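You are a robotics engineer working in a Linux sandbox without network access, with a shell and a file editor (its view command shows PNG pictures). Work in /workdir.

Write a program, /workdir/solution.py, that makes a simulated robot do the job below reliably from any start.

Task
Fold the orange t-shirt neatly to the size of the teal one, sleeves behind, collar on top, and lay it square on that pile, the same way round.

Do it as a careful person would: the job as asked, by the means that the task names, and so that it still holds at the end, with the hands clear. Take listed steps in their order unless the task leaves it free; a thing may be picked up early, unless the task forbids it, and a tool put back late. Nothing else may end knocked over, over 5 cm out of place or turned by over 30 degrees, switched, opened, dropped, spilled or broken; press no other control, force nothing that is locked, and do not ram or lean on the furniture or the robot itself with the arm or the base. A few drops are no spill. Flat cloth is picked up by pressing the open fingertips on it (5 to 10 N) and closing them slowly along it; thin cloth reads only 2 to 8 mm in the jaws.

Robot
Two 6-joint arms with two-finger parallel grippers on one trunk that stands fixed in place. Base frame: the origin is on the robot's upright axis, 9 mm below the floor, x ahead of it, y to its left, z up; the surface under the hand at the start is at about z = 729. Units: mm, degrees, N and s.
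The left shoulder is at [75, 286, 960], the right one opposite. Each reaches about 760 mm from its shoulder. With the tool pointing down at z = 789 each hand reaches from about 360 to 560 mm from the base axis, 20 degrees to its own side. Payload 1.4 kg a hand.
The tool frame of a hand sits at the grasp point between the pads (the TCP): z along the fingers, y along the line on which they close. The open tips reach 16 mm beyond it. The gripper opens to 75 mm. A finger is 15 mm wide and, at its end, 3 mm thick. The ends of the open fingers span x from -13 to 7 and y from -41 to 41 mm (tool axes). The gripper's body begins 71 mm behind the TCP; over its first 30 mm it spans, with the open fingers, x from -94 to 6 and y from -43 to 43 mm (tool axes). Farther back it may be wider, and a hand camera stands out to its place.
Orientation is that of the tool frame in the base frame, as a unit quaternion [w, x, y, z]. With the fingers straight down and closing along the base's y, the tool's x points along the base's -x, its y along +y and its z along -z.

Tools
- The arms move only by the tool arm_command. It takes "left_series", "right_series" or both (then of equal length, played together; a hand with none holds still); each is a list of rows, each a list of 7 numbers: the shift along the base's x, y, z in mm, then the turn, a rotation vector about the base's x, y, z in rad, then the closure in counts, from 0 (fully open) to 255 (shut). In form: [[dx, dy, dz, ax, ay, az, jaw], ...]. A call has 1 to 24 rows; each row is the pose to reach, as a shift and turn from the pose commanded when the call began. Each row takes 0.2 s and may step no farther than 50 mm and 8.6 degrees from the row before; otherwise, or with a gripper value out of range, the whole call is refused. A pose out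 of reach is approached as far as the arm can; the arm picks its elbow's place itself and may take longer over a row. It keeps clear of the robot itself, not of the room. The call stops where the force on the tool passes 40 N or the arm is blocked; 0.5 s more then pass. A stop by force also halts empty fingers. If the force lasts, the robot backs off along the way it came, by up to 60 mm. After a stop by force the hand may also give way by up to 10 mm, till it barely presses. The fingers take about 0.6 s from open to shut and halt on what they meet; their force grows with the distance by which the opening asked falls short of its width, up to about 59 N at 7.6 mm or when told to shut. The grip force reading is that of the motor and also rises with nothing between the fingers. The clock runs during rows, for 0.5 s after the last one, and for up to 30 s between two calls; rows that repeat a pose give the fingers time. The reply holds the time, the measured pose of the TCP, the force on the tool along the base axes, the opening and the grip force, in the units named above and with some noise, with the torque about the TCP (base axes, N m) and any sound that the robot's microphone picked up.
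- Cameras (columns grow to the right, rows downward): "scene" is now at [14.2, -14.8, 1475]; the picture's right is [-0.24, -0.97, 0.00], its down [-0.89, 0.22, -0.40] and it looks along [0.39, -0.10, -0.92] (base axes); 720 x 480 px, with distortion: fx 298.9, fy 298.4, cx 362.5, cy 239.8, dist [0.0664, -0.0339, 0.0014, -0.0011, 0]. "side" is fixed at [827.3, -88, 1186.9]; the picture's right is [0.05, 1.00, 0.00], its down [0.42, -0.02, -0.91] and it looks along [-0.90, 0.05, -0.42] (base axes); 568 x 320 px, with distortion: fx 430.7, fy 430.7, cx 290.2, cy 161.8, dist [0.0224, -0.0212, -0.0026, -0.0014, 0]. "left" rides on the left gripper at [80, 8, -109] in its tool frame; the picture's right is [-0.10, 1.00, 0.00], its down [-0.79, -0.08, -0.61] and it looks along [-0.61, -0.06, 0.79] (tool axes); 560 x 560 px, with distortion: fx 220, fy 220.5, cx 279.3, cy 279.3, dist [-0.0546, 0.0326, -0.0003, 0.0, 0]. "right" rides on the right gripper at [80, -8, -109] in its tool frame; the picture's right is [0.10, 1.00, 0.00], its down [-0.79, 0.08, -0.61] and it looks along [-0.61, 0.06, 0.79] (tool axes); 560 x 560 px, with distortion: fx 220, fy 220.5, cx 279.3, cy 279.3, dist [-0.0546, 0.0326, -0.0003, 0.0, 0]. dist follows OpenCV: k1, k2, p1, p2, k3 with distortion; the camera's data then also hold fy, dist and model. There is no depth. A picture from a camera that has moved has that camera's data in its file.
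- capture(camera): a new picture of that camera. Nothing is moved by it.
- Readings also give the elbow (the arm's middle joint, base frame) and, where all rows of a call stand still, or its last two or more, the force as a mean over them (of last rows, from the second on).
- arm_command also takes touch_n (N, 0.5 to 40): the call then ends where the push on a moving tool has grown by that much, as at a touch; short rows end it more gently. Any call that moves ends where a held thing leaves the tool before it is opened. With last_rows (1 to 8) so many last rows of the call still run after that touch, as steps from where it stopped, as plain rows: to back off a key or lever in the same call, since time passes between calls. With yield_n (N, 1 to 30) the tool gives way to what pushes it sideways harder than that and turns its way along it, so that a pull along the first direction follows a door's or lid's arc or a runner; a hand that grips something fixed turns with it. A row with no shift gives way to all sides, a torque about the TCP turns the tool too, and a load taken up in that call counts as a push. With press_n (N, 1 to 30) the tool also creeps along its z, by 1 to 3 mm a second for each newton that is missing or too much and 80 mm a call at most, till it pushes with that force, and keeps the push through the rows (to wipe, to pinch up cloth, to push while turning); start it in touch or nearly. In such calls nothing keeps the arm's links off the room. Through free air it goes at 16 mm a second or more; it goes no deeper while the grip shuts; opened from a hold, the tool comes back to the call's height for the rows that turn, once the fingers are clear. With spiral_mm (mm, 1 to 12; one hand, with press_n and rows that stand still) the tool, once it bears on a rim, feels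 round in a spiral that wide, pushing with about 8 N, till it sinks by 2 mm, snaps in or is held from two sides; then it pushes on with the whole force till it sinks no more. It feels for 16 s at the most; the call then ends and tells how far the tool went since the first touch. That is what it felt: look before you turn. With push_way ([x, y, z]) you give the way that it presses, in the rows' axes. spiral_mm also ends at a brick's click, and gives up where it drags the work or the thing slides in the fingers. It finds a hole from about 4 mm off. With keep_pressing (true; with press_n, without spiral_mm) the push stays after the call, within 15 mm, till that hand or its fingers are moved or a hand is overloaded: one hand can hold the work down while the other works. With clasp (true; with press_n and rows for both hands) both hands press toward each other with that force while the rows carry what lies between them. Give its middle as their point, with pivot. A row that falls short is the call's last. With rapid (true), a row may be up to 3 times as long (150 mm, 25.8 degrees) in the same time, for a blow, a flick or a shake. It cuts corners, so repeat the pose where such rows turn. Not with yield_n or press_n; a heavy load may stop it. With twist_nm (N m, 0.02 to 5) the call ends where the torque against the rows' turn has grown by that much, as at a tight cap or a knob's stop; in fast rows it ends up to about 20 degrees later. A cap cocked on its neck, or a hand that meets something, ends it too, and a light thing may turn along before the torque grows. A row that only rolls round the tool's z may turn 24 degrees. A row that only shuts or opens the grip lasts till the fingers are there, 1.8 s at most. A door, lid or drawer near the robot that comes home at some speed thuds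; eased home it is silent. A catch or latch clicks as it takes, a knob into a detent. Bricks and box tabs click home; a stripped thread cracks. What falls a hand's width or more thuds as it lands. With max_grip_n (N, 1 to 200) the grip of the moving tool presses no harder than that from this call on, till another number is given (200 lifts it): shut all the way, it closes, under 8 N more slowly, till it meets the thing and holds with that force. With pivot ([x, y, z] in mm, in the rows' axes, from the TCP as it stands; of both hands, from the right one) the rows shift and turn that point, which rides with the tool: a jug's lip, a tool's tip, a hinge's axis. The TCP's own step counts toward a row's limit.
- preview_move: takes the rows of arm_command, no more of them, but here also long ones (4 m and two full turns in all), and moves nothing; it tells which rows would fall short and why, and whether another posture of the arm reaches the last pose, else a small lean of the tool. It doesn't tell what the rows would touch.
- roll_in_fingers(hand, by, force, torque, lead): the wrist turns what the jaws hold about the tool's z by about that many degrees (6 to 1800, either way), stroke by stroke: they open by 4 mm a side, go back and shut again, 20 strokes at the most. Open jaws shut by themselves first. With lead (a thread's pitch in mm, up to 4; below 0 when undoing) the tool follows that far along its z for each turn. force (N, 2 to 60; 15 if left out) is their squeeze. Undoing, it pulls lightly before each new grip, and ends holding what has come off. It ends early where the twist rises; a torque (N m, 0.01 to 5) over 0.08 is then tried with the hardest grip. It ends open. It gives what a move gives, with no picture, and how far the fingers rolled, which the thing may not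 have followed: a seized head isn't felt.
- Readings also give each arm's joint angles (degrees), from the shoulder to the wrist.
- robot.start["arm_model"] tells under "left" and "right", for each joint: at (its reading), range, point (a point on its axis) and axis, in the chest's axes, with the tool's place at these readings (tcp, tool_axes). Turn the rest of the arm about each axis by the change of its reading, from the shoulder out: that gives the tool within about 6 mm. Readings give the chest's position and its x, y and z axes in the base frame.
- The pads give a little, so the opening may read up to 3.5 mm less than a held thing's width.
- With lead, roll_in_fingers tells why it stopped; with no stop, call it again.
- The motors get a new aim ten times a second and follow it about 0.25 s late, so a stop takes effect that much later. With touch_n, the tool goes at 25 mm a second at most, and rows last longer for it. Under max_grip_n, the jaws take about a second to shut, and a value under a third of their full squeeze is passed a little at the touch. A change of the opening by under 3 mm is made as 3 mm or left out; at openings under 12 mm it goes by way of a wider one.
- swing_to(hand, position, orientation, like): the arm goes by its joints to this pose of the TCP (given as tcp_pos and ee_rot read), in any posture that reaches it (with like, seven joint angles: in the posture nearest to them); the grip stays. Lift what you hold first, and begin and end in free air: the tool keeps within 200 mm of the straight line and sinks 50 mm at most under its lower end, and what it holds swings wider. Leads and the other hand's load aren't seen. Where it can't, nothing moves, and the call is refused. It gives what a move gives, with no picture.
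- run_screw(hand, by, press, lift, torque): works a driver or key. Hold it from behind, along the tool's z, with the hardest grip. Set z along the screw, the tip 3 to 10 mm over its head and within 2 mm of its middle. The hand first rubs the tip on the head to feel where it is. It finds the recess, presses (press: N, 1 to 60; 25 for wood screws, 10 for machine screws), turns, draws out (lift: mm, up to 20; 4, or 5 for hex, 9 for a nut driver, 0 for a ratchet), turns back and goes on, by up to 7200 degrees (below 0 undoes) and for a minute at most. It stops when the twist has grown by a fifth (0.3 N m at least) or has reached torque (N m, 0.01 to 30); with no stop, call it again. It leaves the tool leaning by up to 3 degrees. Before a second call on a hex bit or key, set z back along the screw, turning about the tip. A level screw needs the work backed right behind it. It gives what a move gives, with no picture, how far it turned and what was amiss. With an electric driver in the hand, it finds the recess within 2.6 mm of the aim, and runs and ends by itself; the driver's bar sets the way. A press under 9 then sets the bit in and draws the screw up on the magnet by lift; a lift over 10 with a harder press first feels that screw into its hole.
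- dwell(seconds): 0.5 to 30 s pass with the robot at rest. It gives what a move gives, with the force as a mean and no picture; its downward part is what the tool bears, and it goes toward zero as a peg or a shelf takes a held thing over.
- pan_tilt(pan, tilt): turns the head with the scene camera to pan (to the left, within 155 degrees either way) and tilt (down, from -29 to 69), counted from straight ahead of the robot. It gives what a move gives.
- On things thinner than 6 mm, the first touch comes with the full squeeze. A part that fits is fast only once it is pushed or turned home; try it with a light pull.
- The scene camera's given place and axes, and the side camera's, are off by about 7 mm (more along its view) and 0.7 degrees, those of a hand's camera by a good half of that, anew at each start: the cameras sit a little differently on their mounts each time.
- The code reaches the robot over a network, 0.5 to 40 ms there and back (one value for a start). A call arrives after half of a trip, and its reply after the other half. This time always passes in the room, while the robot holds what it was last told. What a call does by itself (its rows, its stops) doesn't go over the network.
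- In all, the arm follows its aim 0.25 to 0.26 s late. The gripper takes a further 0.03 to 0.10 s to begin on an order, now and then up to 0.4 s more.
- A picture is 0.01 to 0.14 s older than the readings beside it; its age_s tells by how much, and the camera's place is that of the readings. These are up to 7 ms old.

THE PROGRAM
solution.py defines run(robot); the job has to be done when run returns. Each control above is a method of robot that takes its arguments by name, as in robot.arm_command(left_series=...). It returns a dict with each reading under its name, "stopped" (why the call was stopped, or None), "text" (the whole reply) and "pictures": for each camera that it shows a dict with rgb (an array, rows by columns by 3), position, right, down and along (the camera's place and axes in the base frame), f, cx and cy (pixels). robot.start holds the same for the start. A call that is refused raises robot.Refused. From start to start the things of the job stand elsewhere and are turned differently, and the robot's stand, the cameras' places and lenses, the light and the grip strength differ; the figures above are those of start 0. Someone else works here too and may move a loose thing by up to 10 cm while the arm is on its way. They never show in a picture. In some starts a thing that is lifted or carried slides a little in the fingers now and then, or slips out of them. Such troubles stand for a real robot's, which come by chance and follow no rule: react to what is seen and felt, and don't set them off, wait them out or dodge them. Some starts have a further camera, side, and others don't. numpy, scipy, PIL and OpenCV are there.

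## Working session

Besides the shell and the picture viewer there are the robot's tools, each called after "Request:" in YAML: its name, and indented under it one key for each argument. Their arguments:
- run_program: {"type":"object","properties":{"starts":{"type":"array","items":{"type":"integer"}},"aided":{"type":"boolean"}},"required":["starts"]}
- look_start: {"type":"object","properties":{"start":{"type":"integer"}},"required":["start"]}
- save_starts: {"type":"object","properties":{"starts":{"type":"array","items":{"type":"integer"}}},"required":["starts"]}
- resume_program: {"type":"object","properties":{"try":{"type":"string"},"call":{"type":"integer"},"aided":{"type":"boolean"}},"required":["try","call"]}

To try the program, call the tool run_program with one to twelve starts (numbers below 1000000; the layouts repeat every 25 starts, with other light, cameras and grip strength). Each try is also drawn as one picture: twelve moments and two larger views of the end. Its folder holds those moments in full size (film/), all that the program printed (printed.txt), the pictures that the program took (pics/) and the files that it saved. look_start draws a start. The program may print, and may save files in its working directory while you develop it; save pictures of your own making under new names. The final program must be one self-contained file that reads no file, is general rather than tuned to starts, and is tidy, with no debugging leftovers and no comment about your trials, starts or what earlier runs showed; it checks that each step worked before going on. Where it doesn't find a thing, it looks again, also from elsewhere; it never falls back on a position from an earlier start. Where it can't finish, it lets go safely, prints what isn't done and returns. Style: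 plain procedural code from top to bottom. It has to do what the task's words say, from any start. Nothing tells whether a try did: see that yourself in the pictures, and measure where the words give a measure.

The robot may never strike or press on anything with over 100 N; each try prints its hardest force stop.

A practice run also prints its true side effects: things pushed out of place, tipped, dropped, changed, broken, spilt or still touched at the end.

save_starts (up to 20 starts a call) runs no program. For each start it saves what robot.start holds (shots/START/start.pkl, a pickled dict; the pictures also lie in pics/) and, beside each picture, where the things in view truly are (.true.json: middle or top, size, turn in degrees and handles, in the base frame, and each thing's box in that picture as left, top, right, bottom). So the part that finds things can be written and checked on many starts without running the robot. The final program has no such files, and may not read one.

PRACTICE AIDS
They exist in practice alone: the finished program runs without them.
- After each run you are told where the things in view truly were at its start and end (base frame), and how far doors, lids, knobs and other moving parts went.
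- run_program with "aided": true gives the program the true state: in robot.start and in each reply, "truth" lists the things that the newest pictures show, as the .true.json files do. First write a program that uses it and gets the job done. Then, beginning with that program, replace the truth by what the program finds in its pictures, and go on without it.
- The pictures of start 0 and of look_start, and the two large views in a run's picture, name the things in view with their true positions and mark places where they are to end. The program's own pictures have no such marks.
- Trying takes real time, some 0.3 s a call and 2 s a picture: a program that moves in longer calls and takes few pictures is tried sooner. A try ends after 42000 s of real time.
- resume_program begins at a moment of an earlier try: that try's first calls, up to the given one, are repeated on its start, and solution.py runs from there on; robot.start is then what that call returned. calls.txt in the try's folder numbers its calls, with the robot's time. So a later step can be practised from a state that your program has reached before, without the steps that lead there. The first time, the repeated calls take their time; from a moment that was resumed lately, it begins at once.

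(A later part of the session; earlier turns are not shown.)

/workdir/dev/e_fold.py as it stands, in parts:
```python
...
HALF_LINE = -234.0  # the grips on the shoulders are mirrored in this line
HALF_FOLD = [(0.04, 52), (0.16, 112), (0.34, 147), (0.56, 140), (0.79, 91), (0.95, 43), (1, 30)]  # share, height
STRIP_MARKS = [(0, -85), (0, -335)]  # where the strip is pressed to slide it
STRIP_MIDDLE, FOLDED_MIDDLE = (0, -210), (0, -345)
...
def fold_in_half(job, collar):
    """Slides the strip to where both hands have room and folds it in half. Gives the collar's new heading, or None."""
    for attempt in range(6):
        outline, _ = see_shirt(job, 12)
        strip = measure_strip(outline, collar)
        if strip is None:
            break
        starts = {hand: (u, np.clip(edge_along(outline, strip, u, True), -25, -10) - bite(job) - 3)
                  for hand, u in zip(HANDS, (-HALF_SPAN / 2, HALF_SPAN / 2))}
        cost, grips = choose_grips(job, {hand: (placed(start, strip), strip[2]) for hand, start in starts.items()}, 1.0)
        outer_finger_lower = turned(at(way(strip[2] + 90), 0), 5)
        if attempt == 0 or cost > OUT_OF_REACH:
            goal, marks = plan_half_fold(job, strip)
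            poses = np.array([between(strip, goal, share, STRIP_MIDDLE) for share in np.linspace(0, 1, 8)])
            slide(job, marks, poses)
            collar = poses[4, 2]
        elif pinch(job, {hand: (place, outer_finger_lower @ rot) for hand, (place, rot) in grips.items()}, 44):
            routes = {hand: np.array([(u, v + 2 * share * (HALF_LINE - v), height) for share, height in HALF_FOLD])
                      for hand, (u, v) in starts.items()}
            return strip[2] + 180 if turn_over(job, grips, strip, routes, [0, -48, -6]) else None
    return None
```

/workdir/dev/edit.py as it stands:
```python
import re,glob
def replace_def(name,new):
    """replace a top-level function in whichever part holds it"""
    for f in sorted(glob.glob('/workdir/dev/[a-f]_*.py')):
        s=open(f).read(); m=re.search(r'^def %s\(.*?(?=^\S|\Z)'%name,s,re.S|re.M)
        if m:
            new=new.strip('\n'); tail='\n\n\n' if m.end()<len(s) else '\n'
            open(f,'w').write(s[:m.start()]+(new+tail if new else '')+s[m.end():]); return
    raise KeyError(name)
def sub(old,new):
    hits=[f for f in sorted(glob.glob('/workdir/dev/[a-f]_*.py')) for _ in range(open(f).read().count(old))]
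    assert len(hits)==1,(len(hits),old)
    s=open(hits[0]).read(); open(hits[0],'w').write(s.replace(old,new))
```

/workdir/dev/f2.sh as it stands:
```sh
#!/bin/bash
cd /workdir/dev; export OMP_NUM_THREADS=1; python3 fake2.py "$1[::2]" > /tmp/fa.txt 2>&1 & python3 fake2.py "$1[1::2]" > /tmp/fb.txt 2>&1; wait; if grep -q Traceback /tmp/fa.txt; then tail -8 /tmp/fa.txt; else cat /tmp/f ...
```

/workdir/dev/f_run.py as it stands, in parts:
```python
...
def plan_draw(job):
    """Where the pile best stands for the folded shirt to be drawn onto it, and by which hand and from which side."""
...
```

```bash
cd /workdir/dev; cat f_run.py
```

```text
# ---------------------------------------------------------------- moving the pile
# Where it is in the way or hard to get at, the pile is slid aside for a while. job["home"] is where it belongs.

SLIDE_LAG, TURN_LAG = 10.0, 5.0  # by which a thing that is slid trails the hand's command
PILE_MARKS = every([-40, -20, 0, 20, 40], [-65, -45, -25, 0, 30, 50, 70])  # where the pile may be pressed to slide it


def pose_miss(pose, goal):
    return np.r_[local(pose[:2], goal), wrap(pose[2] - goal[2])]


def shifted(pose, point):
    return np.r_[placed(point, pose), pose[2]]


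def slide_poses(start, goal, count):
    """Poses from the start to a little beyond the goal."""
    shift, turn = goal[:2] - start[:2], wrap(goal[2] - start[2])
    beyond = goal + at(unit(shift) * min(SLIDE_LAG, np.linalg.norm(shift)), np.clip(turn, -TURN_LAG, TURN_LAG))
    return np.array([between(start, beyond, share) for share in np.linspace(0, 1, count)])


def overhang_of(job, pose):
    """How far a folded shirt at this pose comes into the last centimetre of the table, or beyond it."""
    return over(outside_box(placed(FOLDED_SHAPE, pose), job["table"], TABLE_SIZE).max() + 10)


def off_track(job, places, goal):
    """How far places are from the ground that the pile crosses on its way to this pose."""
    return np.min([outside_box(places, pose, PILE_SIZE) for pose in slide_poses(job["pile"], goal, 7)], 0)


def plan_pile_slide(job, goal):
    """The cost of sliding the uncovered pile to a pose, the hand with the point it presses, and the poses passed.

    Fingers that lean far, to reach far, lose their hold on it.
    """
    poses, course, choices = slide_poses(job["pile"], goal, 7), unit(local(goal[:2], job["pile"])), []
    for hand, mark in itertools.product(HANDS, PILE_MARKS):
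        cost = max(pressing_cost(job, hand, place).min() + 1.5 * over(reach_of(hand, place), 590)
                   for place in placed(mark, poses[::6]))
        off_lead = np.linalg.norm(mark - 30 * course) / 2 + abs(mark @ way(heading(course) + 90))
        choices.append((cost + off_lead, {hand: mark}, poses))
    return cheapest(choices)


def slide_pile(job, goal, tolerance):
    for _ in range(4):
        if np.all(abs(pose_miss(job["pile"], goal)) < tolerance):
            return
        cost, marks, poses = plan_pile_slide(job, goal)
        if cost > 2 * OUT_OF_REACH:
            return
        print("PLAN pile", job["pile"], goal, int(cost), marks)
        slide(job, marks, poses, -14, 0.8)
        job["pile"], job["plans"] = goal, None
        job["pile"] = see_pile(job)[0]


def make_room(job):
    """Slides the pile away from where both hands work, if it leaves them too little room."""
    crowding = choose_collar_lay(job, HANDS)[0]
    if crowding < 345:
        return
    if shut_hands(job):
        let_go(job, shut_hands(job))
    outline, _ = see_shirt(job)
    work = choose_collar_lay(dict(job, pile=np.zeros(3), plans=None), HANDS)[3]
    berth, _, side = plan_draw(job)
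    choices = [(crowding, job["pile"])]
    for hand in HANDS:
        goals = []
        for spot in every(np.arange(260, 686, 25), SIDE[hand] * np.arange(100, 651, 25)):
            goal, reach = at(spot, job["pile"][2]), reach_of(hand, spot)
            brush = over(-off_track(job, outline[::4], goal).min())
            if 280 < reach < 615 and overhang_of(job, goal) == 0 and brush < 50:
                crosses_folded = off_track(dict(job, pile=goal), placed(BESIDE_PILE * [side, 1], berth), berth) < 60
                effort = 100 + np.linalg.norm(spot - job["home"][:2]) / 2 + over(reach, 570) + 3 * brush
                goals.append((effort + 110 * crosses_folded, goal))
        for distance in (310, 350, 400, 460) if goals else ():
            effort, goal = min(goals, key=lambda entry: entry[0] + 4 * over(distance, abs(entry[1][1] - work[1])))
            choices.append((choose_collar_lay(dict(job, pile=goal, plans=None), HANDS)[0] + effort, goal))
    slide_pile(job, cheapest(choices)[1], (35, 35, 30))


def resting_pose(job):
    """Where the pile is left: at home, but a little farther out if the shirt on it would brush the shelf."""
    corners = placed(every([-1, 1], [-1, 1]) * PILE_SIZE / 2, job["home"])
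    return job["home"] + [np.clip(SHELF_HALF[0] - corners[:, 0].min(), 0, 21), 0, 0]


def plan_push(job, pile):
    """The cost, the hand, its places and its orientation for pushing the pile from this pose to where it is left.

    The open fingers push one edge with their flat side, or lean until their sloping side stands upright.
    """
    goal, choices = resting_pose(job), []
    need = local(goal[:2], pile)
    run = abs(need).max()
    normal, turn = np.sign(need) * (abs(need) == run), np.clip(wrap(goal[2] - pile[2]), -0.12 * run, 0.12 * run)
    depth = abs(normal) @ PILE_SIZE / 2
    edge = np.clip(depth * (normal - need / run) + 2 * turn * normal[::-1] * [-1, 1], -45, 45) - (depth + 4) * normal
    start, end = placed(edge, pile), placed(edge, np.r_[goal[:2], pile[2] + turn])
    inward = pile[2] + heading(normal[::-1])
    off_course = abs(wrap(GRIP_YAWS - inward - turn))
    awry = 6 * np.minimum(off_course + abs(GRIP_LEANS - 45), 180 - off_course + abs(GRIP_LEANS + 5))
    for hand, short in itertools.product(HANDS, (0, 10, 20, 30)):
        places = np.r_[[start - 30 * way(inward)], np.linspace(start, end - min(short, run / 2) * way(inward), 4)]
        strains = [strain(dict(job, pile=goal), hand, above(job, place, 14), GRIP_ROTS) for place in places]
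        cost = awry + np.max(strains, 0) / 2
        choices.append((cost.min() + 3 * short, hand, places, GRIP_ROTS[cost.argmin()]))
    return cheapest(choices)


def push_home(job):
    """Pushes the pile back to where it belongs. The shirt that covers it shows how far it has got."""
    if at_home(job, 36):
        return
    offset, height = pose_miss(job["pile"], measure_on_pile(job)[0]), 15
    for _ in range(5):
        cost, hand, places, rot = plan_push(job, job["pile"])
        if at_home(job, 36) or cost > 2 * OUT_OF_REACH:
            return
        print("PLAN push", job["pile"], pose_miss(job["pile"], job["home"]), int(cost), hand)
        clear = places[-1] + places[0] - places[1]
        route = [(places[0], 55)] + [(place, height) for place in (*places, clear)] + [(clear, 55)]
        waypoints = {hand: [(above(job, *point), rot) for point in route]}
        if hover(job, {hand: (places[0], rot)}, 75) and not carry(job, waypoints, [40, 12, 10, 10, 10, 10, 15, 25]):
            height += 3
        let_go(job, [hand], 75)
        job["pile"] = shifted(measure_on_pile(job)[0], offset[:2]) + [0, 0, offset[2]]


def at_home(job, tolerance=48):
    miss = pose_miss(job["pile"], job["home"])
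    return np.linalg.norm(miss[:2]) < tolerance and abs(miss[2]) < 28


# ---------------------------------------------------------------- stacking
# The folded shirt keeps its shape when it is drawn by one side, near the fold, along the line from its middle.

FOLDED_SIZE = np.array([187.0, 217.0])
BESIDE_PILE = np.array([224.0, 156.0])  # where it starts, on the pile's left (side 1) or, mirrored, on its right
DRAW_GRIP = np.array([-75.0, -50.0])
DRAW_ROUTE = [(0.03, 50), (0.14, 92), (0.3, 112), (0.45, 124), (0.58, 130), (0.7, 130), (0.82, 120), (0.91, 100),
              (1, 66)]  # share of the way, height
STRETCH = np.array([14.0, 7.0])  # how far the cloth spreads out beyond the pinch once it is let go
TUG_ROUTE = [(0.15, 80), (0.7, 86), (1, 66)]
ON_PILE = PILE_HEIGHT + 10
FOLDED_MARK = (0, -25)  # where the folded shirt is pressed to slide it
PATS = np.r_[every([-45, -15, 15, 45], [-74]), every([45, 15, -15, -45], [-92])]


def measure_folded(job, collar, height):
    """The pose and size of the folded shirt whose collar points about this way, and how far anything sticks out."""
    outline, picture = see_shirt(job, height)
    edge = outline[~behind_shelf(picture, outline, job["table_z"] + height)][::3]
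    shape = (FOLDED_SHAPE - FOLDED_SHAPE.min(0)) / np.ptp(FOLDED_SHAPE, axis=0) - 0.5
    doubt = 12 if 3 * len(edge) > 0.9 * len(outline) else [1.5, 0.2]

    def misses(guess):
        return np.r_[distance_to(local(edge, guess), shape * guess[3:]), 20 * over(abs(guess[2] - collar), 35),
                     (guess[3:] - FOLDED_SIZE) / doubt]

    guesses = [np.r_[outline.mean(0), collar + turn, FOLDED_SIZE] for turn in (-25, 0, 25)]
    fits = [least_squares(misses, guess, loss="soft_l1", f_scale=3, max_nfev=40) for guess in guesses]
    best = min(fits, key=lambda fit: fit.cost).x
    if best[3] > best[4] and abs(best[2] - collar) > 22:  # it has turned the other way, and this is a quarter turn off
        collar = best[2] - 90 * np.sign(best[2] - collar)
        best = least_squares(misses, np.r_[best[:2], collar, FOLDED_SIZE], loss="soft_l1", f_scale=3, max_nfev=40).x
    return best[:3], best[3:], outside_box(outline, best, best[3:]).max()


def oversize(folded, size):
    """By how much the folded shirt is larger than the pile. Seen from aside, its thickness adds to its width."""
    return size - PILE_SIZE - [4 + abs(local(np.zeros(2), folded)[0]) / 70, 0]


def measure_on_pile(job):
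    folded, size, jut = measure_folded(job, job["pile"][2], ON_PILE)
    print("PLAN top %.0f %.0f %.0f" % (*size, jut), job["pile"], pose_miss(folded, job["pile"]))
    return folded, size, jut


def slide_folded(job, start, goal):
    """Slides the folded shirt round the pile toward the goal, as far as one hand can. Gives its heading."""
    poses = slide_poses(start, goal, 13)
    first, last = local(poses[[0, -1], :2], job["pile"])
    radii = np.linspace(np.linalg.norm(first), np.linalg.norm(last), len(poses))
    points = radii[:, None] * way(heading(first) + np.linspace(0, wrap(heading(last) - heading(first)), len(poses)))
    outward = points - np.clip(points, -PILE_SIZE / 2, PILE_SIZE / 2)
    points += over(125, np.linalg.norm(outward, axis=-1, keepdims=True)) * unit(outward)
    limit = np.divide(TABLE_SIZE, 2) - 110
    poses[1:, :2] = placed(np.clip(local(placed(points[1:], job["pile"]), job["table"]), -limit, limit), job["table"])
    _, hand, count = cheapest((pressing_rots(job, hand, FOLDED_MARK, poses[:count])[0] - 12 * count, hand, count)
                              for hand in HANDS for count in (13, 9, 5))
    slide(job, {hand: FOLDED_MARK}, poses[:count])
    return poses[count - 1, 2]


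def waiting_pose(job, start, berth):
    """The pose nearest to this one at which the folded shirt is out of the pile's way to its berth."""
    spots = every(np.arange(260, 701, 20), np.arange(-600, 601, 20))
    room = np.minimum(off_track(job, spots, berth) - 20, free_room(job, spots))
    cost = (np.linalg.norm(spots - start[:2], axis=-1) + 20 * over(150, room)
            + np.min([reach_cost(hand, spots) for hand in HANDS], 0))
    return at(spots[cost.argmin()], start[2])


def draw_grip(job, hand, point, folded):
    """The cost and the orientation of a pinch at this point of the folded shirt's side, the outer finger lower."""
    side, start, end = -np.sign(point[0]), placed(point, folded), placed(point, job["pile"])
    cost = 3 * pressing_cost(job, hand, start) + abs(wrap(2 * (GRIP_YAWS - folded[2] + side * 15))) / 2
    for share, height in DRAW_ROUTE[-3::2]:
        cost += strain(job, hand, above(job, start + share * (end - start), height), GRIP_ROTS) / 2
    return (cost.min() + 3 * over(260, end[0]),
            turned(at(way(folded[2] - side * 15), 0), side * 10) @ GRIP_ROTS[cost.argmin()])


def plan_draw(job):
    """Where the pile best stands for the folded shirt to be drawn onto it, and by which hand and from which side."""
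    home, choices = resting_pose(job), []
    roomy_side = np.sign(local(job["table"][:2], home)[0])
    for shift in range(-200, 241, 40):
        berth = shifted(home, (0, shift))
        effort = shift and 40 + max(0.2 * shift, -0.5 * shift) + plan_push(job, berth)[0] + 8 * overhang_of(job, berth)
        for hand, side in itertools.product(HANDS, (1, -1)):
            start = shifted(berth, BESIDE_PILE * [side, 1])
            cost = (draw_grip(dict(job, pile=berth), hand, DRAW_GRIP * [side, 1], start)[0]
                    + min(pressing_cost(job, slider, placed(FOLDED_MARK, start)).min() for slider in HANDS) / 2
                    + 8 * overhang_of(job, start) + over(reach_of(hand, berth[:2]), 560))
            choices.append((cost + effort + 300 * (side != roomy_side), berth, hand, side))
    return cheapest(choices)[1:]


def draw_route(job, hand, point, folded, rot, profile):
    """The route, in the pile's frame, by which the shirt, pinched at this point in this orientation, lands square.

    Fingers that lean toward the collar or close askew make the shirt swing round; the route bows out to undo that.
    """
    side, start = -np.sign(point[0]), local(placed(point, folded), job["pile"])
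    lean, twist = rot[:2, 2] @ way(folded[2]), side * wrap(2 * (heading(rot[:, 1]) - 90 - folded[2])) / 2
    veer = wrap(heading(BESIDE_PILE) - heading((start - point) * [side, 1] - STRETCH))
    swing = np.clip(11 * lean + 0.25 * max(twist + 16, -8) + 0.7 * veer, -1, 10)
    spread = STRETCH + lean * np.array([-23, 19]) + swing * np.array([1, -2])
    if profile is TUG_ROUTE:
        swing, spread = 0, STRETCH / 2
    course = point + spread * [side, 1] - start
    bow = 0.018 * swing * side * np.array([course[1], -course[0]])
    print("PLAN bow %.1f" % swing, bow, spread)
    points = [start + share * course + np.sin(np.pi * share) * bow for share, _ in profile]
    return np.array([(*step, height + sag_of(hand, placed(step, job["pile"])))
                     for step, (_, height) in zip(points, profile)])


def edge_beside(job, hand, outward):
    """How far outward from between the fingertips the hand's camera sees the shirt's edge; None if it sits too low."""
    picture, tip = job["robot"].capture(camera=hand)["pictures"][hand], tip_of(measured(job, hand))
    eye, frame, offsets = picture["position"], at(tip, outward), np.arange(-20.0, 41)
    if eye[2] < tip[2] + 77:
        return None
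    strip = np.dstack(np.meshgrid(np.sign(local(eye[:2], frame)[0]) * np.arange(6, 19, 3), offsets))
    red, _, blue = resample(picture, placed(strip, frame), tip[2] + 4).T
    redness = np.median((red - blue) / (red + blue + 20), 0)
    return offsets[np.argmax(np.cumsum(redness - (redness[:15].mean() + redness.min()) / 2))]


def draw_onto_pile(job, folded, size, hand, side, profile):
    """Pinches the shirt's side through all layers and draws it square onto the pile. False if the pinch missed."""
    pile, point, misses = job["pile"], (DRAW_GRIP - (size - FOLDED_SIZE) / 2) * [side, 1], job["misses"]
    rot, gap = draw_grip(job, hand, point, folded)[1], 60 if misses else 56
    pressed = press_on(job, {hand: (placed(point, folded), rot)}, gap)
    edge = edge_beside(job, hand, folded[2] - side * 90) if pressed else None
    print("PLAN edge", edge)
    if edge is not None and not 7 < edge < 26:
        shift = np.array([side * np.clip(16 - edge, -14, 18), 0])
        pressed = press_on(job, {hand: (placed(point + shift, folded), rot)}, gap)
        point = point + shift / 2
    if not take_hold(job, [hand], pressed):
        return False
    if not holds(job, hand, 5.5) and misses < 2:
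        job["misses"] = misses + 1
        let_go(job, [hand], 56)
        return False
    route = draw_route(job, hand, point, folded, rot, profile)
    rots = {hand: turned(UP, wrap(pile[2] - folded[2]) / 2 - 3 * side) @ rot}
    if follow(job, pile, {hand: route}, rots, [9] * len(route)):
        end = route[-1, :2]
        short = end - local(tip_of(measured(job, hand))[:2], pile)
        follow(job, pile, {hand: [(*(end + short * over(1 - 6 / np.linalg.norm(short))), ON_PILE)]}, rots, [9])
    let_go(job, [hand], 50)
    return True


def pat_down(job):
    """Presses the fold flat with the open fingertips, where a hand can get at it."""
    pile = job["pile"]
    askew = abs(wrap(2 * (GRIP_YAWS - pile[2]))) / 2
    choices = []
    for hand in HANDS:
        places = [place for place in placed(PATS, pile)
                  if (pressing_cost(job, hand, place) + askew).min() < 60 and place[0] > 215]
        cost = sum(pressing_cost(job, hand, place) - 200 for place in places) + 4 * askew
        choices.append((cost.min(), hand, places, GRIP_ROTS[cost.argmin()]))
    _, hand, places, rot = cheapest(choices)
    if places:
        if hover(job, {hand: (places[0], rot)}, 75):
            pats = [(above(job, place, height), rot) for place in places for height in (100, 60, 40, 40, 100)]
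            carry(job, {hand: pats}, [40, 20, 8, 8, 25] * len(places))
        let_go(job, [hand], 75)


def square_up(job, hand, side):
    """Draws the shirt on if it fell short on the pile, and pats it down."""
    for _ in range(2):
        folded, size, _ = measure_on_pile(job)
        short = local(folded[:2], job["pile"]) @ unit(BESIDE_PILE * [side, 1])
        if short < 14 or outside_box(placed(DRAW_GRIP * [side, 1], folded), job["pile"], PILE_SIZE) > -15:
            break
        draw_onto_pile(job, folded, size, hand, side, TUG_ROUTE)
    pat_down(job)


def lay_on_pile(job, collar):
    """Brings the folded shirt beside the pile and from there on top of it. False if it isn't neat enough for that."""
    berth, hand, side = plan_draw(job)
    berthed = False
    for attempt in range(10):
        folded, size, jut = measure_folded(job, collar, 12)
        if np.any(abs(oversize(folded, size)) > [24, 30]) or jut > 20:
            print("PLAN packet %.0f %.0f %.0f" % (*size, jut), folded)
            break
        if not berthed and off_track(job, placed(FOLDED_SHAPE, folded), berth).min() > 10:
            slide_pile(job, berth, (20, 20, 10))
            berthed = True
        start = shifted(job["pile"] if berthed else berth, BESIDE_PILE * [side, 1])
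        print("PLAN packet %.0f %.0f %.0f" % (*size, jut), folded, pose_miss(folded, start), hand, side)
        if not berthed:
            collar = slide_folded(job, folded, waiting_pose(job, start, berth))
        elif np.any(abs(pose_miss(folded, start)) / [25, 25, 6] > max(1, attempt / 3)):
            collar = slide_folded(job, folded, start)
        elif draw_onto_pile(job, folded, size, hand, side, DRAW_ROUTE):
            square_up(job, hand, side)
            return True
    return False


def lies_neatly(job, leniency):
    """Whether the shirt lies smooth and square on the pile, of its size, collar in the middle, nothing sticking out."""
    (folded, size, jut), picture, height = measure_on_pile(job), look(job), job["table_z"] + ON_PILE + 5
    miss, excess = abs(pose_miss(folded, job["pile"])), oversize(folded, size)
    off_edges, overhang = miss[:2] + abs(excess) / 2, miss[:2] + excess / 2
    off_middle = collar_offset(picture, shifted(folded, (0, size[1] / 2)), height)
    faults = [(max(abs(excess)), 19), (max(off_edges), 19), (max(overhang), 15), (miss[2], 7), (jut, 12),
              (off_middle, 23), (creasing(picture, folded, size, height), 13), (stray_teal(job, picture), 15)]
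    print("PLAN faults", np.array(faults)[:, 0].round(), leniency)
    return all(fault < leniency * limit for fault, limit in faults)


def take_off_pile(job):
    """Puts the shirt, which lies badly on the pile, back on the table."""
    for _ in range(4):
        if not shut_hands(job):
            draw_nearer(job, see_shirt(job, ON_PILE)[0])


# ---------------------------------------------------------------- the job

LAST_RETRY = 2000.0  # seconds after which the shirt is no longer taken off the pile to be folded anew
PATIENCE = 2800.0  # seconds after which no new attempt is begun


def fold_and_stack(job):
    """One attempt, from the shirt as it lies. Gives what is still not done, or None."""
    hold = take_by_hem(job)
    collar_lay = hold and lay_collar(job, *hold)
    side_lay = collar_lay and fold_first_side(job, hold[0], *collar_lay)
    if not side_lay:
        return "the t-shirt is not folded"
    collar = fold_second_side(job, *side_lay)
    if collar is None:
        return "the t-shirt's sides are not folded"
    collar = fold_in_half(job, collar)
    if collar is None:
        return "the t-shirt is not folded in half"
    if not lay_on_pile(job, collar):
        make_room(job)
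        return "the t-shirt is not on the pile"
    may_retry = job["reply"]["clock"] < LAST_RETRY
    neat = lies_neatly(job, np.interp(job["reply"]["clock"], [0, LAST_RETRY], [1, 1.27]))
    if neat or not may_retry:
        push_home(job)
    if neat and lies_neatly(job, 1.45):
        return None
    job["given_up"] = not may_retry
    if may_retry:
        take_off_pile(job)
        make_room(job)
    return "the t-shirt does not lie neatly on the pile"


def keep_trying(job):
    """Makes attempts until the job is done or has taken too long. Gives what is still not done, or None."""
    undone = "the t-shirt is not folded"
    while undone and not job["given_up"] and job["reply"]["clock"] < PATIENCE:
        try:
            undone = fold_and_stack(job)
        except LookupError as trouble:
            undone = f"the t-shirt is not on the pile ({trouble})"
            job["given_up"] = not shut_hands(job)
            if shut_hands(job):  # it may hang from a hand, out of sight beside the table
                set_down(job)
    return undone


def tidy_up(job):
    """Lets go of the unfinished shirt and, if the way is clear, slides the pile back to its place."""
    if shut_hands(job):
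        let_go(job, shut_hands(job))
    if not at_home(job):
        outline, _ = search(job, find_shirt)
        if outline is None or off_track(job, outline, job["home"]).min() > 20:
            slide_pile(job, job["home"], (20, 20, 10))


def run(robot):
    job = {"robot": robot, "reply": robot.start, "adrift": set(), "camera_fix": np.zeros(6), "head": None,
           "table_z": 729.0, "pile": None, "down": None, "keepers": [], "plans": None, "misses": 0, "given_up": False}
    job["aim"] = {hand: (*measured(job, hand), 75) for hand in HANDS}
    try:
        park(job)
        survey(job)
        make_room(job)
        undone = keep_trying(job)
        if undone:
            tidy_up(job)
        if not at_home(job):
            print("Not done: the pile is not back in its place.")
    except (LookupError, robot.Refused) as trouble:
        undone = f"the t-shirt is not on the pile ({trouble})"
        if shut_hands(job):
            set_down(job)
            let_go(job, HANDS)
    print(f"Not done: {undone}." if undone else "The t-shirt lies folded on the pile.")
```

```bash
cd /workdir/dev; python3 - <<'E'
from edit import *
sub('''    """Slides the strip to where both hands have room and folds it in half. Gives the collar's new heading, or None."""
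    for attempt in range(6):
''','''    """Slides the strip to where both hands have room and folds it in half. Gives the collar's new heading, or None."""
    aside = -DRAW_SHEAR * plan_draw(job)[2]
    for attempt in range(6):
''')
sub('''            routes = {hand: np.array([(u, v + 2 * share * (HALF_LINE - v), height) for share, height in HALF_FOLD])
                      for hand, (u, v) in starts.items()}
''','''            routes = {hand: np.array([(u + share * aside, v + 2 * share * (HALF_LINE - v), height)
                                      for share, height in HALF_FOLD]) for hand, (u, v) in starts.items()}
''')
sub('''STRIP_MARKS = [(0, -85)''','''DRAW_SHEAR = 4.0  # by which the upper half later slips sideways, when the shirt is drawn onto the pile
STRIP_MARKS = [(0, -85)''')
E
grep -n "DRAW_SHEAR\|aside" e_fold.py; python3 smoke.py 2>&1 | tail -5; ./f2.sh "[0,13,19,20]" 2>&1 | tail -12; ./final.sh
```

```text
227:DRAW_SHEAR = 4.0  # by which the upper half later slips sideways, when the shirt is drawn onto the pile
300:    aside = -DRAW_SHEAR * plan_draw(job)[2]
316:            routes = {hand: np.array([(u + share * aside, v + 2 * share * (HALF_LINE - v), height)
[ 573.8 -359.3  130. ]
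| trail c[12, 712] r59 j4 t[10, 10] | low c[9] r121 j4 t[12] ['left'] [None, 'left']
{'left': array([346.8, 136.2]), 'right': array([ 346.8, -136.2])}
(('left', 'right'), 'right', array([560.,  20.,   0.]), 1)
ok
 0 t l | S1a c[17] r52 j4 | S1a c[12] r138 j4 | S2 c[8] r73 j4 | H c[188,63] r19 j4 [552 -74  25]True 1| T c[] r404 j6 
13 t l | S1a c[17] r52 j4 | S1a c[12] r138 j5 | S2 c[8] r73 j7 | H c[192,45] r20 j5 [563 -29   5]True 2| T c[] r370 j10 
19 t r | S1a c[10] r53 j4 | S1a c[22] r32 j4 | S2 c[14] r82 j4 | H c[14867,116] r22 j4 [481  75 310]True 3| T c[] r256 j-18 
20 a r | S1t c[5] r30 j-29 | S1t c[10] r128 j4 | S1t c[10] r128 j4 | S2 c[13] r103 j4 | H c[7645,121] r18 j4 [457 -42 305]True 3| T c[] r281 j7 
1837 lines; longest 120 ; over 120: 0
1830:            print("Not done: the pile is not back in its place.")
1836:    print(f"Not done: {undone}." if undone else "The t-shirt lies folded on the pile.")
```

```bash
cd /workdir/dev; mkdir -p bak/r84; cp [a-f]_*.py ../solution.py bak/r84/; grep -c DRAW_SHEAR ../solution.py
```

```text
2
```

Request:
run_program:
  starts: [799,800,801,802,803,804,805,806,807,808,809,810]

```text
start 799: the program ran to its end; ended at 324 s after 168 calls; force stops 0; side effects: none; picture: runs/084_start799/film.png
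truly, at the start (base frame, mm): orange t-shirt middle [428.0, -93.0, 756.0], its own corners (two of the hem, then the upper outer ends) [[402.0, -67.0, 727.0], [413.0, -113.0, 727.0], [390.0, -176.0, 727.0], [497.0, -28.0, 727.0]], the middle of its top edge [480.0, -131.0, 727.0], 21% lying open; folded teal t-shirt middle [262.0, -382.0, 757.0], turned -126.0 degrees; folded blue t-shirt middle [266.0, -377.0, 736.0], turned -129.0 degrees
truly, at the end (base frame, mm): orange t-shirt middle [272.0, -384.0, 780.0], its own corners (two of the hem, then the upper outer ends) [[370.0, -400.0, 776.0], [327.0, -462.0, 777.0], [257.0, -367.0, 773.0], [256.0, -419.0, 791.0]], the middle of its top edge [373.0, -452.0, 769.0], 28% lying open; folded teal t-shirt middle [286.0, -389.0, 757.0], turned -121.0 degrees; folded blue t-shirt middle [296.0, -384.0, 736.0], turned -124.0 degrees
The t-shirt lies folded on the pile.

start 800: the program ran to its end; ended at 303 s after 154 calls; force stops 0; side effects: none; picture: runs/084_start800/film.png
truly, at the start (base frame, mm): orange t-shirt middle [343.0, -12.0, 747.0], its own corners (two of the hem, then the upper outer ends) [[311.0, -31.0, 718.0], [359.0, -30.0, 718.0], [416.0, -67.0, 718.0], [294.0, 70.0, 718.0]], the middle of its top edge [391.0, 31.0, 718.0], 20% lying open; folded teal t-shirt middle [385.0, -482.0, 748.0], turned -90.0 degrees; folded blue t-shirt middle [383.0, -479.0, 727.0], turned -93.0 degrees
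truly, at the end (base frame, mm): orange t-shirt middle [383.0, -486.0, 771.0], its own corners (two of the hem, then the upper outer ends) [[486.0, -423.0, 763.0], [478.0, -516.0, 768.0], [321.0, -513.0, 768.0], [393.0, -522.0, 778.0]], the middle of its top edge [496.0, -500.0, 765.0], 29% lying open; folded teal t-shirt middle [385.0, -482.0, 748.0], turned -90.0 degrees; folded blue t-shirt middle [383.0, -479.0, 727.0], turned -93.0 degrees
The t-shirt lies folded on the pile.

start 801: the program ran to its end; ended at 328 s after 167 calls; force stops 0; side effects: none; picture: runs/084_start801/film.png
truly, at the start (base frame, mm): orange t-shirt middle [417.0, 59.0, 748.0], its own corners (two of the hem, then the upper outer ends) [[392.0, 85.0, 720.0], [403.0, 39.0, 720.0], [379.0, -24.0, 719.0], [488.0, 123.0, 719.0]], the middle of its top edge [470.0, 20.0, 719.0], 21% lying open; folded teal t-shirt middle [266.0, -283.0, 749.0], turned -121.0 degrees; folded blue t-shirt middle [271.0, -276.0, 728.0], turned -123.0 degrees
truly, at the end (base frame, mm): orange t-shirt middle [275.0, -283.0, 772.0], its own corners (two of the hem, then the upper outer ends) [[379.0, -324.0, 773.0], [346.0, -365.0, 772.0], [264.0, -266.0, 765.0], [262.0, -305.0, 783.0]], the middle of its top edge [351.0, -336.0, 772.0], 27% lying open; folded teal t-shirt middle [292.0, -281.0, 749.0], turned -120.0 degrees; folded blue t-shirt middle [303.0, -276.0, 728.0], turned -121.0 degrees
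The t-shirt lies folded on the pile.

start 802: the program ran to its end; ended at 315 s after 156 calls; force stops 0; side effects: none; picture: runs/084_start802/film.png
truly, at the start (base frame, mm): orange t-shirt middle [523.0, 119.0, 750.0], its own corners (two of the hem, then the upper outer ends) [[490.0, 136.0, 721.0], [515.0, 96.0, 721.0], [512.0, 28.0, 721.0], [569.0, 202.0, 721.0]], the middle of its top edge [585.0, 99.0, 721.0], 21% lying open; folded teal t-shirt middle [357.0, -204.0, 751.0], turned -132.0 degrees; folded blue t-shirt middle [355.0, -203.0, 730.0], turned -135.0 degrees
truly, at the end (base frame, mm): orange t-shirt middle [341.0, -203.0, 773.0], its own corners (two of the hem, then the upper outer ends) [[409.0, -255.0, 766.0], [390.0, -281.0, 770.0], [359.0, -168.0, 777.0], [326.0, -257.0, 775.0]], the middle of its top edge [426.0, -280.0, 763.0], 26% lying open; folded teal t-shirt middle [357.0, -204.0, 751.0], turned -132.0 degrees; folded blue t-shirt middle [355.0, -203.0, 730.0], turned -135.0 degrees
The t-shirt lies folded on the pile.

start 803: the program ran to its end; ended at 677 s after 319 calls; force stops 0; side effects: none; picture: runs/084_start803/film.png
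truly, at the start (base frame, mm): orange t-shirt middle [358.0, -102.0, 758.0], its own corners (two of the hem, then the upper outer ends) [[323.0, -113.0, 729.0], [369.0, -123.0, 729.0], [417.0, -171.0, 729.0], [329.0, -11.0, 729.0]], the middle of its top edge [415.0, -70.0, 729.0], 21% lying open; folded teal t-shirt middle [417.0, -384.0, 759.0], turned -63.0 degrees; folded blue t-shirt middle [413.0, -386.0, 737.0], turned -66.0 degrees
truly, at the end (base frame, mm): orange t-shirt middle [412.0, -383.0, 781.0], its own corners (two of the hem, then the upper outer ends) [[482.0, -331.0, 777.0], [513.0, -375.0, 776.0], [431.0, -396.0, 774.0], [439.0, -418.0, 788.0]], the middle of its top edge [509.0, -324.0, 771.0], 27% lying open; folded teal t-shirt middle [416.0, -385.0, 759.0], turned -63.0 degrees; folded blue t-shirt middle [413.0, -386.0, 737.0], turned -66.0 degrees
The t-shirt lies folded on the pile.

start 804: the program ran to its end; ended at 819 s after 414 calls; force stops 0; side effects: none; picture: runs/084_start804/film.png
truly, at the start (base frame, mm): orange t-shirt middle [403.0, -93.0, 742.0], its own corners (two of the hem, then the upper outer ends) [[369.0, -105.0, 714.0], [415.0, -114.0, 714.0], [464.0, -161.0, 713.0], [373.0, -3.0, 713.0]], the middle of its top edge [460.0, -60.0, 713.0], 21% lying open; folded teal t-shirt middle [494.0, -526.0, 743.0], turned -108.0 degrees; folded blue t-shirt middle [492.0, -520.0, 722.0], turned -110.0 degrees
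truly, at the end (base frame, mm): orange t-shirt middle [480.0, -533.0, 765.0], its own corners (two of the hem, then the upper outer ends) [[582.0, -563.0, 764.0], [575.0, -609.0, 769.0], [462.0, -492.0, 762.0], [502.0, -573.0, 772.0]], the middle of its top edge [579.0, -551.0, 767.0], 28% lying open; folded teal t-shirt middle [494.0, -526.0, 743.0], turned -108.0 degrees; folded blue t-shirt middle [492.0, -520.0, 722.0], turned -110.0 degrees
The t-shirt lies folded on the pile.

start 805: the program ran to its end; ended at 1598 s after 772 calls; force stops 0; side effects: none; picture: runs/084_start805/film.png
truly, at the start (base frame, mm): orange t-shirt middle [486.0, 25.0, 757.0], its own corners (two of the hem, then the upper outer ends) [[449.0, 22.0, 729.0], [492.0, 2.0, 729.0], [528.0, -56.0, 728.0], [478.0, 120.0, 728.0]], the middle of its top edge [548.0, 43.0, 729.0], 21% lying open; folded teal t-shirt middle [432.0, -363.0, 758.0], turned -82.0 degrees; folded blue t-shirt middle [432.0, -357.0, 737.0], turned -84.0 degrees
truly, at the end (base frame, mm): orange t-shirt middle [424.0, -363.0, 782.0], its own corners (two of the hem, then the upper outer ends) [[521.0, -366.0, 778.0], [520.0, -395.0, 779.0], [410.0, -334.0, 784.0], [447.0, -410.0, 787.0]], the middle of its top edge [529.0, -332.0, 779.0], 26% lying open; folded teal t-shirt middle [431.0, -363.0, 758.0], turned -82.0 degrees; folded blue t-shirt middle [432.0, -357.0, 737.0], turned -84.0 degrees
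The t-shirt lies folded on the pile.

start 806: the program ran to its end; ended at 320 s after 155 calls; force stops 0; side effects: none; picture: runs/084_start806/film.png
truly, at the start (base frame, mm): orange t-shirt middle [559.0, 140.0, 748.0], its own corners (two of the hem, then the upper outer ends) [[527.0, 158.0, 720.0], [551.0, 117.0, 720.0], [547.0, 49.0, 719.0], [606.0, 223.0, 719.0]], the middle of its top edge [621.0, 119.0, 720.0], 21% lying open; folded teal t-shirt middle [365.0, -252.0, 749.0], turned -120.0 degrees; folded blue t-shirt middle [371.0, -245.0, 728.0], turned -123.0 degrees
truly, at the end (base frame, mm): orange t-shirt middle [356.0, -260.0, 773.0], its own corners (two of the hem, then the upper outer ends) [[459.0, -263.0, 767.0], [407.0, -329.0, 777.0], [343.0, -242.0, 771.0], [360.0, -283.0, 775.0]], the middle of its top edge [439.0, -337.0, 768.0], 29% lying open; folded teal t-shirt middle [365.0, -252.0, 749.0], turned -120.0 degrees; folded blue t-shirt middle [371.0, -245.0, 728.0], turned -123.0 degrees
The t-shirt lies folded on the pile.

start 807: the program ran to its end; ended at 1998 s after 957 calls; force stops 3, the hardest at 40 N; side effects: none; picture: runs/084_start807/film.png
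truly, at the start (base frame, mm): orange t-shirt middle [420.0, 0.0, 743.0], its own corners (two of the hem, then the upper outer ends) [[386.0, -14.0, 714.0], [433.0, -20.0, 714.0], [484.0, -64.0, 714.0], [384.0, 89.0, 714.0]], the middle of its top edge [474.0, 36.0, 714.0], 21% lying open; folded teal t-shirt middle [418.0, -330.0, 744.0], turned -67.0 degrees; folded blue t-shirt middle [414.0, -331.0, 723.0], turned -69.0 degrees
truly, at the end (base frame, mm): orange t-shirt middle [411.0, -328.0, 766.0], its own corners (two of the hem, then the upper outer ends) [[491.0, -255.0, 764.0], [526.0, -333.0, 774.0], [434.0, -365.0, 759.0], [430.0, -369.0, 767.0]], the middle of its top edge [511.0, -287.0, 765.0], 28% lying open; folded teal t-shirt middle [414.0, -334.0, 744.0], turned -68.0 degrees; folded blue t-shirt middle [412.0, -332.0, 723.0], turned -70.0 degrees
The t-shirt lies folded on the pile.

start 808: the program ran to its end; ended at 327 s after 161 calls; force stops 0; side effects: none; picture: runs/084_start808/film.png
truly, at the start (base frame, mm): orange t-shirt middle [375.0, 40.0, 757.0], its own corners (two of the hem, then the upper outer ends) [[339.0, 30.0, 729.0], [385.0, 18.0, 729.0], [430.0, -33.0, 728.0], [351.0, 133.0, 728.0]], the middle of its top edge [434.0, 68.0, 729.0], 20% lying open; folded teal t-shirt middle [491.0, -379.0, 759.0], turned -75.0 degrees; folded blue t-shirt middle [490.0, -370.0, 737.0], turned -78.0 degrees
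truly, at the end (base frame, mm): orange t-shirt middle [489.0, -392.0, 780.0], its own corners (two of the hem, then the upper outer ends) [[576.0, -325.0, 775.0], [592.0, -415.0, 776.0], [474.0, -386.0, 775.0], [502.0, -446.0, 784.0]], the middle of its top edge [596.0, -376.0, 777.0], 28% lying open; folded teal t-shirt middle [491.0, -379.0, 759.0], turned -75.0 degrees; folded blue t-shirt middle [490.0, -370.0, 737.0], turned -78.0 degrees
The t-shirt lies folded on the pile.

start 809: the program ran to its end; ended at 373 s after 194 calls; force stops 0; side effects: none; picture: runs/084_start809/film.png
truly, at the start (base frame, mm): orange t-shirt middle [504.0, 80.0, 744.0], its own corners (two of the hem, then the upper outer ends) [[478.0, 106.0, 715.0], [489.0, 60.0, 715.0], [466.0, -3.0, 715.0], [573.0, 145.0, 715.0]], the middle of its top edge [557.0, 42.0, 715.0], 21% lying open; folded teal t-shirt middle [261.0, -183.0, 745.0], turned -136.0 degrees; folded blue t-shirt middle [262.0, -180.0, 723.0], turned -138.0 degrees
truly, at the end (base frame, mm): orange t-shirt middle [285.0, -176.0, 766.0], its own corners (two of the hem, then the upper outer ends) [[362.0, -243.0, 762.0], [307.0, -278.0, 768.0], [245.0, -180.0, 760.0], [260.0, -198.0, 773.0]], the middle of its top edge [355.0, -271.0, 758.0], 28% lying open; folded teal t-shirt middle [291.0, -183.0, 745.0], turned -137.0 degrees
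The t-shirt lies folded on the pile.

start 810: the program ran to its end; ended at 307 s after 158 calls; force stops 0; side effects: none; picture: runs/084_start810/film.png
truly, at the start (base frame, mm): orange t-shirt middle [382.0, -192.0, 755.0], its own corners (two of the hem, then the upper outer ends) [[352.0, -171.0, 726.0], [371.0, -214.0, 726.0], [360.0, -281.0, 726.0], [439.0, -115.0, 726.0]], the middle of its top edge [441.0, -220.0, 726.0], 21% lying open; folded teal t-shirt middle [335.0, -465.0, 756.0], turned -145.0 degrees; folded blue t-shirt middle [335.0, -463.0, 735.0], turned -148.0 degrees
truly, at the end (base frame, mm): orange t-shirt middle [337.0, -455.0, 778.0], its own corners (two of the hem, then the upper outer ends) [[411.0, -515.0, 777.0], [339.0, -535.0, 773.0], [392.0, -464.0, 785.0], [317.0, -447.0, 771.0]], the middle of its top edge [403.0, -559.0, 765.0], 30% lying open; folded teal t-shirt middle [335.0, -465.0, 756.0], turned -145.0 degrees; folded blue t-shirt middle [335.0, -463.0, 735.0], turned -148.0 degrees
The t-shirt lies folded on the pile.
```

```bash
cd /workdir/dev; python3 ends.py 084 "{799:(726,[24,-7,5]),800:(717,[0,0,0]),801:(719,[26,2,1]),802:(720,[0,0,0]),803:(728,[-1,-1,0]),804:(713,[0,0,0]),805:(728,[-1,0,0]),806:(719,[0,0,0]),807:(713,[-4,-4,-1]),808:(728,[0,0,0]),809:(714,[30,0,-1]),810:(725,[0,0,0])}" 380
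```

```text
Traceback (most recent call last):
  File "/workdir/dev/ends.py", line 10, in <module>
    see_shirt=lambda job,h:(find_shirt(job,P,h),P); f,size,jut=measure_folded(j,j['pile'][2],ON_PILE); o=local(see_shirt(j,ON_PILE)[0],j['pile'])
                                                                                ~~~~~~~~~^^^
IndexError: index 2 is out of bounds for axis 0 with size 1
```

View /workdir/tmp/m.png

```text
The path /workdir/tmp/m.png does not exist. Please provide a valid path.
```

```bash
cd /workdir/dev; cat ends.py; cat common.py; ls ../runs/084_start799 ../runs/084_start799/pics | head -60
```

```text
"""ends.py RUN "{start:(table_z,dx,dy,dturn)}": last picture of unaided runs against the pile's outline"""
exec(open('S.py').read())
Z=eval(sys.argv[2]); ims=[]; N=int(sys.argv[3]) if len(sys.argv)>3 else 330
for n,(z,*mv) in Z.items():
    fs=sorted(glob.glob(f'/workdir/runs/{sys.argv[1]}_start{n}/pics/*scene.png'),key=lambda f:int(os.path.basename(f).split('_')[0]))
    fs=[f for f in fs if not os.path.basename(f).startswith('000')]
    j={'table_z':z,'pile':None}; P=balanced(loadpic(fs[-1]))
    P0=next(p for p in (loadpic(f) for f in fs) if np.allclose(p['along'],P['along'],atol=.01)); P0=balanced(P0)
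    j['pile']=find_pile(j,P0); j['table']=find_table(j,P0); j['pile']=j['pile']+(mv or 0)
    see_shirt=lambda job,h:(find_shirt(job,P,h),P); f,size,jut=measure_folded(j,j['pile'][2],ON_PILE); o=local(see_shirt(j,ON_PILE)[0],j['pile'])
    print(n,'size',size.round(),'miss',pose_miss(f,j['pile']).round(),'jut %.0f'%jut,'collar',collar_offset(P,shifted(f,(0,size[1]/2)),z+ON_PILE+4),'extreme edges vs pile',(np.r_[o.max(0),-o.min(0)]-[94.5,114.5,94.5,114.5]).round())
    H=155; im=plan(P,j['pile'],(H,H),2*H/N,z+ON_PILE)[:N,:N].copy(); q=lambda v:tuple((N/2+np.array(v)*N/2/H).astype(int).tolist())
    cv2.rectangle(im,q((-94.5,-114.5)),q((94.5,114.5)),(0,0,255)); ims.append(label(im,n))
save('m.png',montage(ims,4))
import cv2, numpy as np, json, pickle
def project(p, P):
    P=np.asarray(P,float)
    d=P-np.asarray(p['position'])
    z=d@np.asarray(p['along']); x=d@np.asarray(p['right'])/z; y=d@np.asarray(p['down'])/z
    k1,k2,p1,p2,k3=p['dist']
    r2=x*x+y*y; s=1+k1*r2+k2*r2*r2+k3*r2**3
    u=x*s+2*p1*x*y+p2*(r2+2*x*x); v=y*s+p1*(r2+2*y*y)+2*p2*x*y
    uv=np.stack([p['f']*u+p['cx'],p['fy']*v+p['cy']],-1)
    uv[(z<=1)|(r2>3.2)]=-1000
    return uv
def topview(p,z,x0=-100,x1=1100,y0=-900,y1=900,res=4):
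    xs=np.arange(x1,x0,-res); ys=np.arange(y1,y0,-res)
    X,Y=np.meshgrid(xs,ys,indexing='ij')
    uv=project(p,np.stack([X,Y,np.full_like(X,z,dtype=float)],-1)).astype(np.float32)
    return cv2.remap(p['rgb'],uv[...,0],uv[...,1],cv2.INTER_LINEAR)
def start(i): return pickle.load(open(f'/workdir/shots/{i}/start.pkl','rb'))
def truth(i):
    T={}
    for c in ['scene','left','right','side']:
        for t in json.load(open(f'/workdir/shots/{i}/pics/000_{c}.true.json'))['things']: T[t['name']]=t
    return T
def loadpic(path):
    p=json.load(open(path.replace('.png','.json')))
    for k in ('position','right','down','along','dist'): p[k]=np.array(p[k],float)
    p['rgb']=cv2.imread(path)[...,::-1].copy()
    return p
def montage(ims,cols):
    h=max(i.shape[0] for i in ims); w=max(i.shape[1] for i in ims)
    rows=(len(ims)+cols-1)//cols
    M=np.zeros((rows*h,cols*w,3),np.uint8)
    for k,i in enumerate(ims):
        if i.ndim==2: i=np.dstack([i]*3)
        M[k//cols*h:k//cols*h+i.shape[0],k%cols*w:k%cols*w+i.shape[1]]=i
    return M
def save(name,rgb): cv2.imwrite('/workdir/tmp/'+name,np.ascontiguousarray(rgb[...,::-1]))
../runs/084_start799:
calls.txt
film
film.png
pics
printed.txt
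solution.py

../runs/084_start799/pics:
000_left.json
000_left.png
000_right.json
000_right.png
000_scene.json
000_scene.png
000_side.json
000_side.png
003_scene.json
003_scene.png
004_scene.json
004_scene.png
015_scene.json
015_scene.png
017_scene.json
017_scene.png
020_scene.json
020_scene.png
022_scene.json
022_scene.png
025_scene.json
025_scene.png
027_scene.json
027_scene.png
030_scene.json
030_scene.png
032_scene.json
032_scene.png
035_scene.json
035_scene.png
037_scene.json
037_scene.png
040_scene.json
040_scene.png
041_scene.json
041_scene.png
055_scene.json
055_scene.png
058_scene.json
058_scene.png
063_scene.json
063_scene.png
077_scene.json
077_scene.png
083_scene.json
083_scene.png
100_scene.json
100_scene.png
101_scene.json
101_scene.png
116_scene.json
```

```bash
cd /workdir/dev; python3 ends.py 084 "{799:(726,24,-7,5),800:(717,),801:(719,26,2,1),802:(720,),803:(728,-1,-1,0),804:(713,),805:(728,-1,0,0),806:(719,),807:(713,-4,-4,-1),808:(728,),809:(714,30,0,-1),810:(725,)}" 380
```

```text
799 size [201. 219.] miss [ 0. -2.  3.] jut 11 collar 2 extreme edges vs pile [ 8. -5.  8.  9.]
800 size [220. 219.] miss [-1.  8. -1.] jut 9 collar 10 extreme edges vs pile [18.  6. 27. -9.]
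801 size [187. 218.] miss [-8. -4. -5.] jut 6 collar 12 extreme edges vs pile [-1. -8. 11.  5.]
802 size [185. 227.] miss [-6. -5. -0.] jut 7 collar 0 extreme edges vs pile [-6.  1.  5.  6.]
803 size [188. 229.] miss [5. 5. 3.] jut 3 collar 2 extreme edges vs pile [ 6.  7. -4. -2.]
804 size [189. 226.] miss [-9. -1.  3.] jut 6 collar 2 extreme edges vs pile [-0. -1. 12.  3.]
805 size [188. 219.] miss [2. 4. 2.] jut 7 collar 12 extreme edges vs pile [ 7.  2. -1. -2.]
806 size [202. 226.] miss [-6.  3. -1.] jut 5 collar 22 extreme edges vs pile [ 2.  3. 15.  0.]
807 size [201. 225.] miss [7. 9. 1.] jut 3 collar 4 extreme edges vs pile [15.  9.  2. -7.]
808 size [194. 220.] miss [-6.  3. -6.] jut 3 collar 10 extreme edges vs pile [ 2.  2. 18. -2.]
809 size [196. 226.] miss [ 1.  1. -8.] jut 6 collar 6 extreme edges vs pile [13.  5.  9.  4.]
810 size [184. 227.] miss [ 5.  1. -1.] jut 7 collar 0 extreme edges vs pile [ 4.  6. -6.  1.]
```

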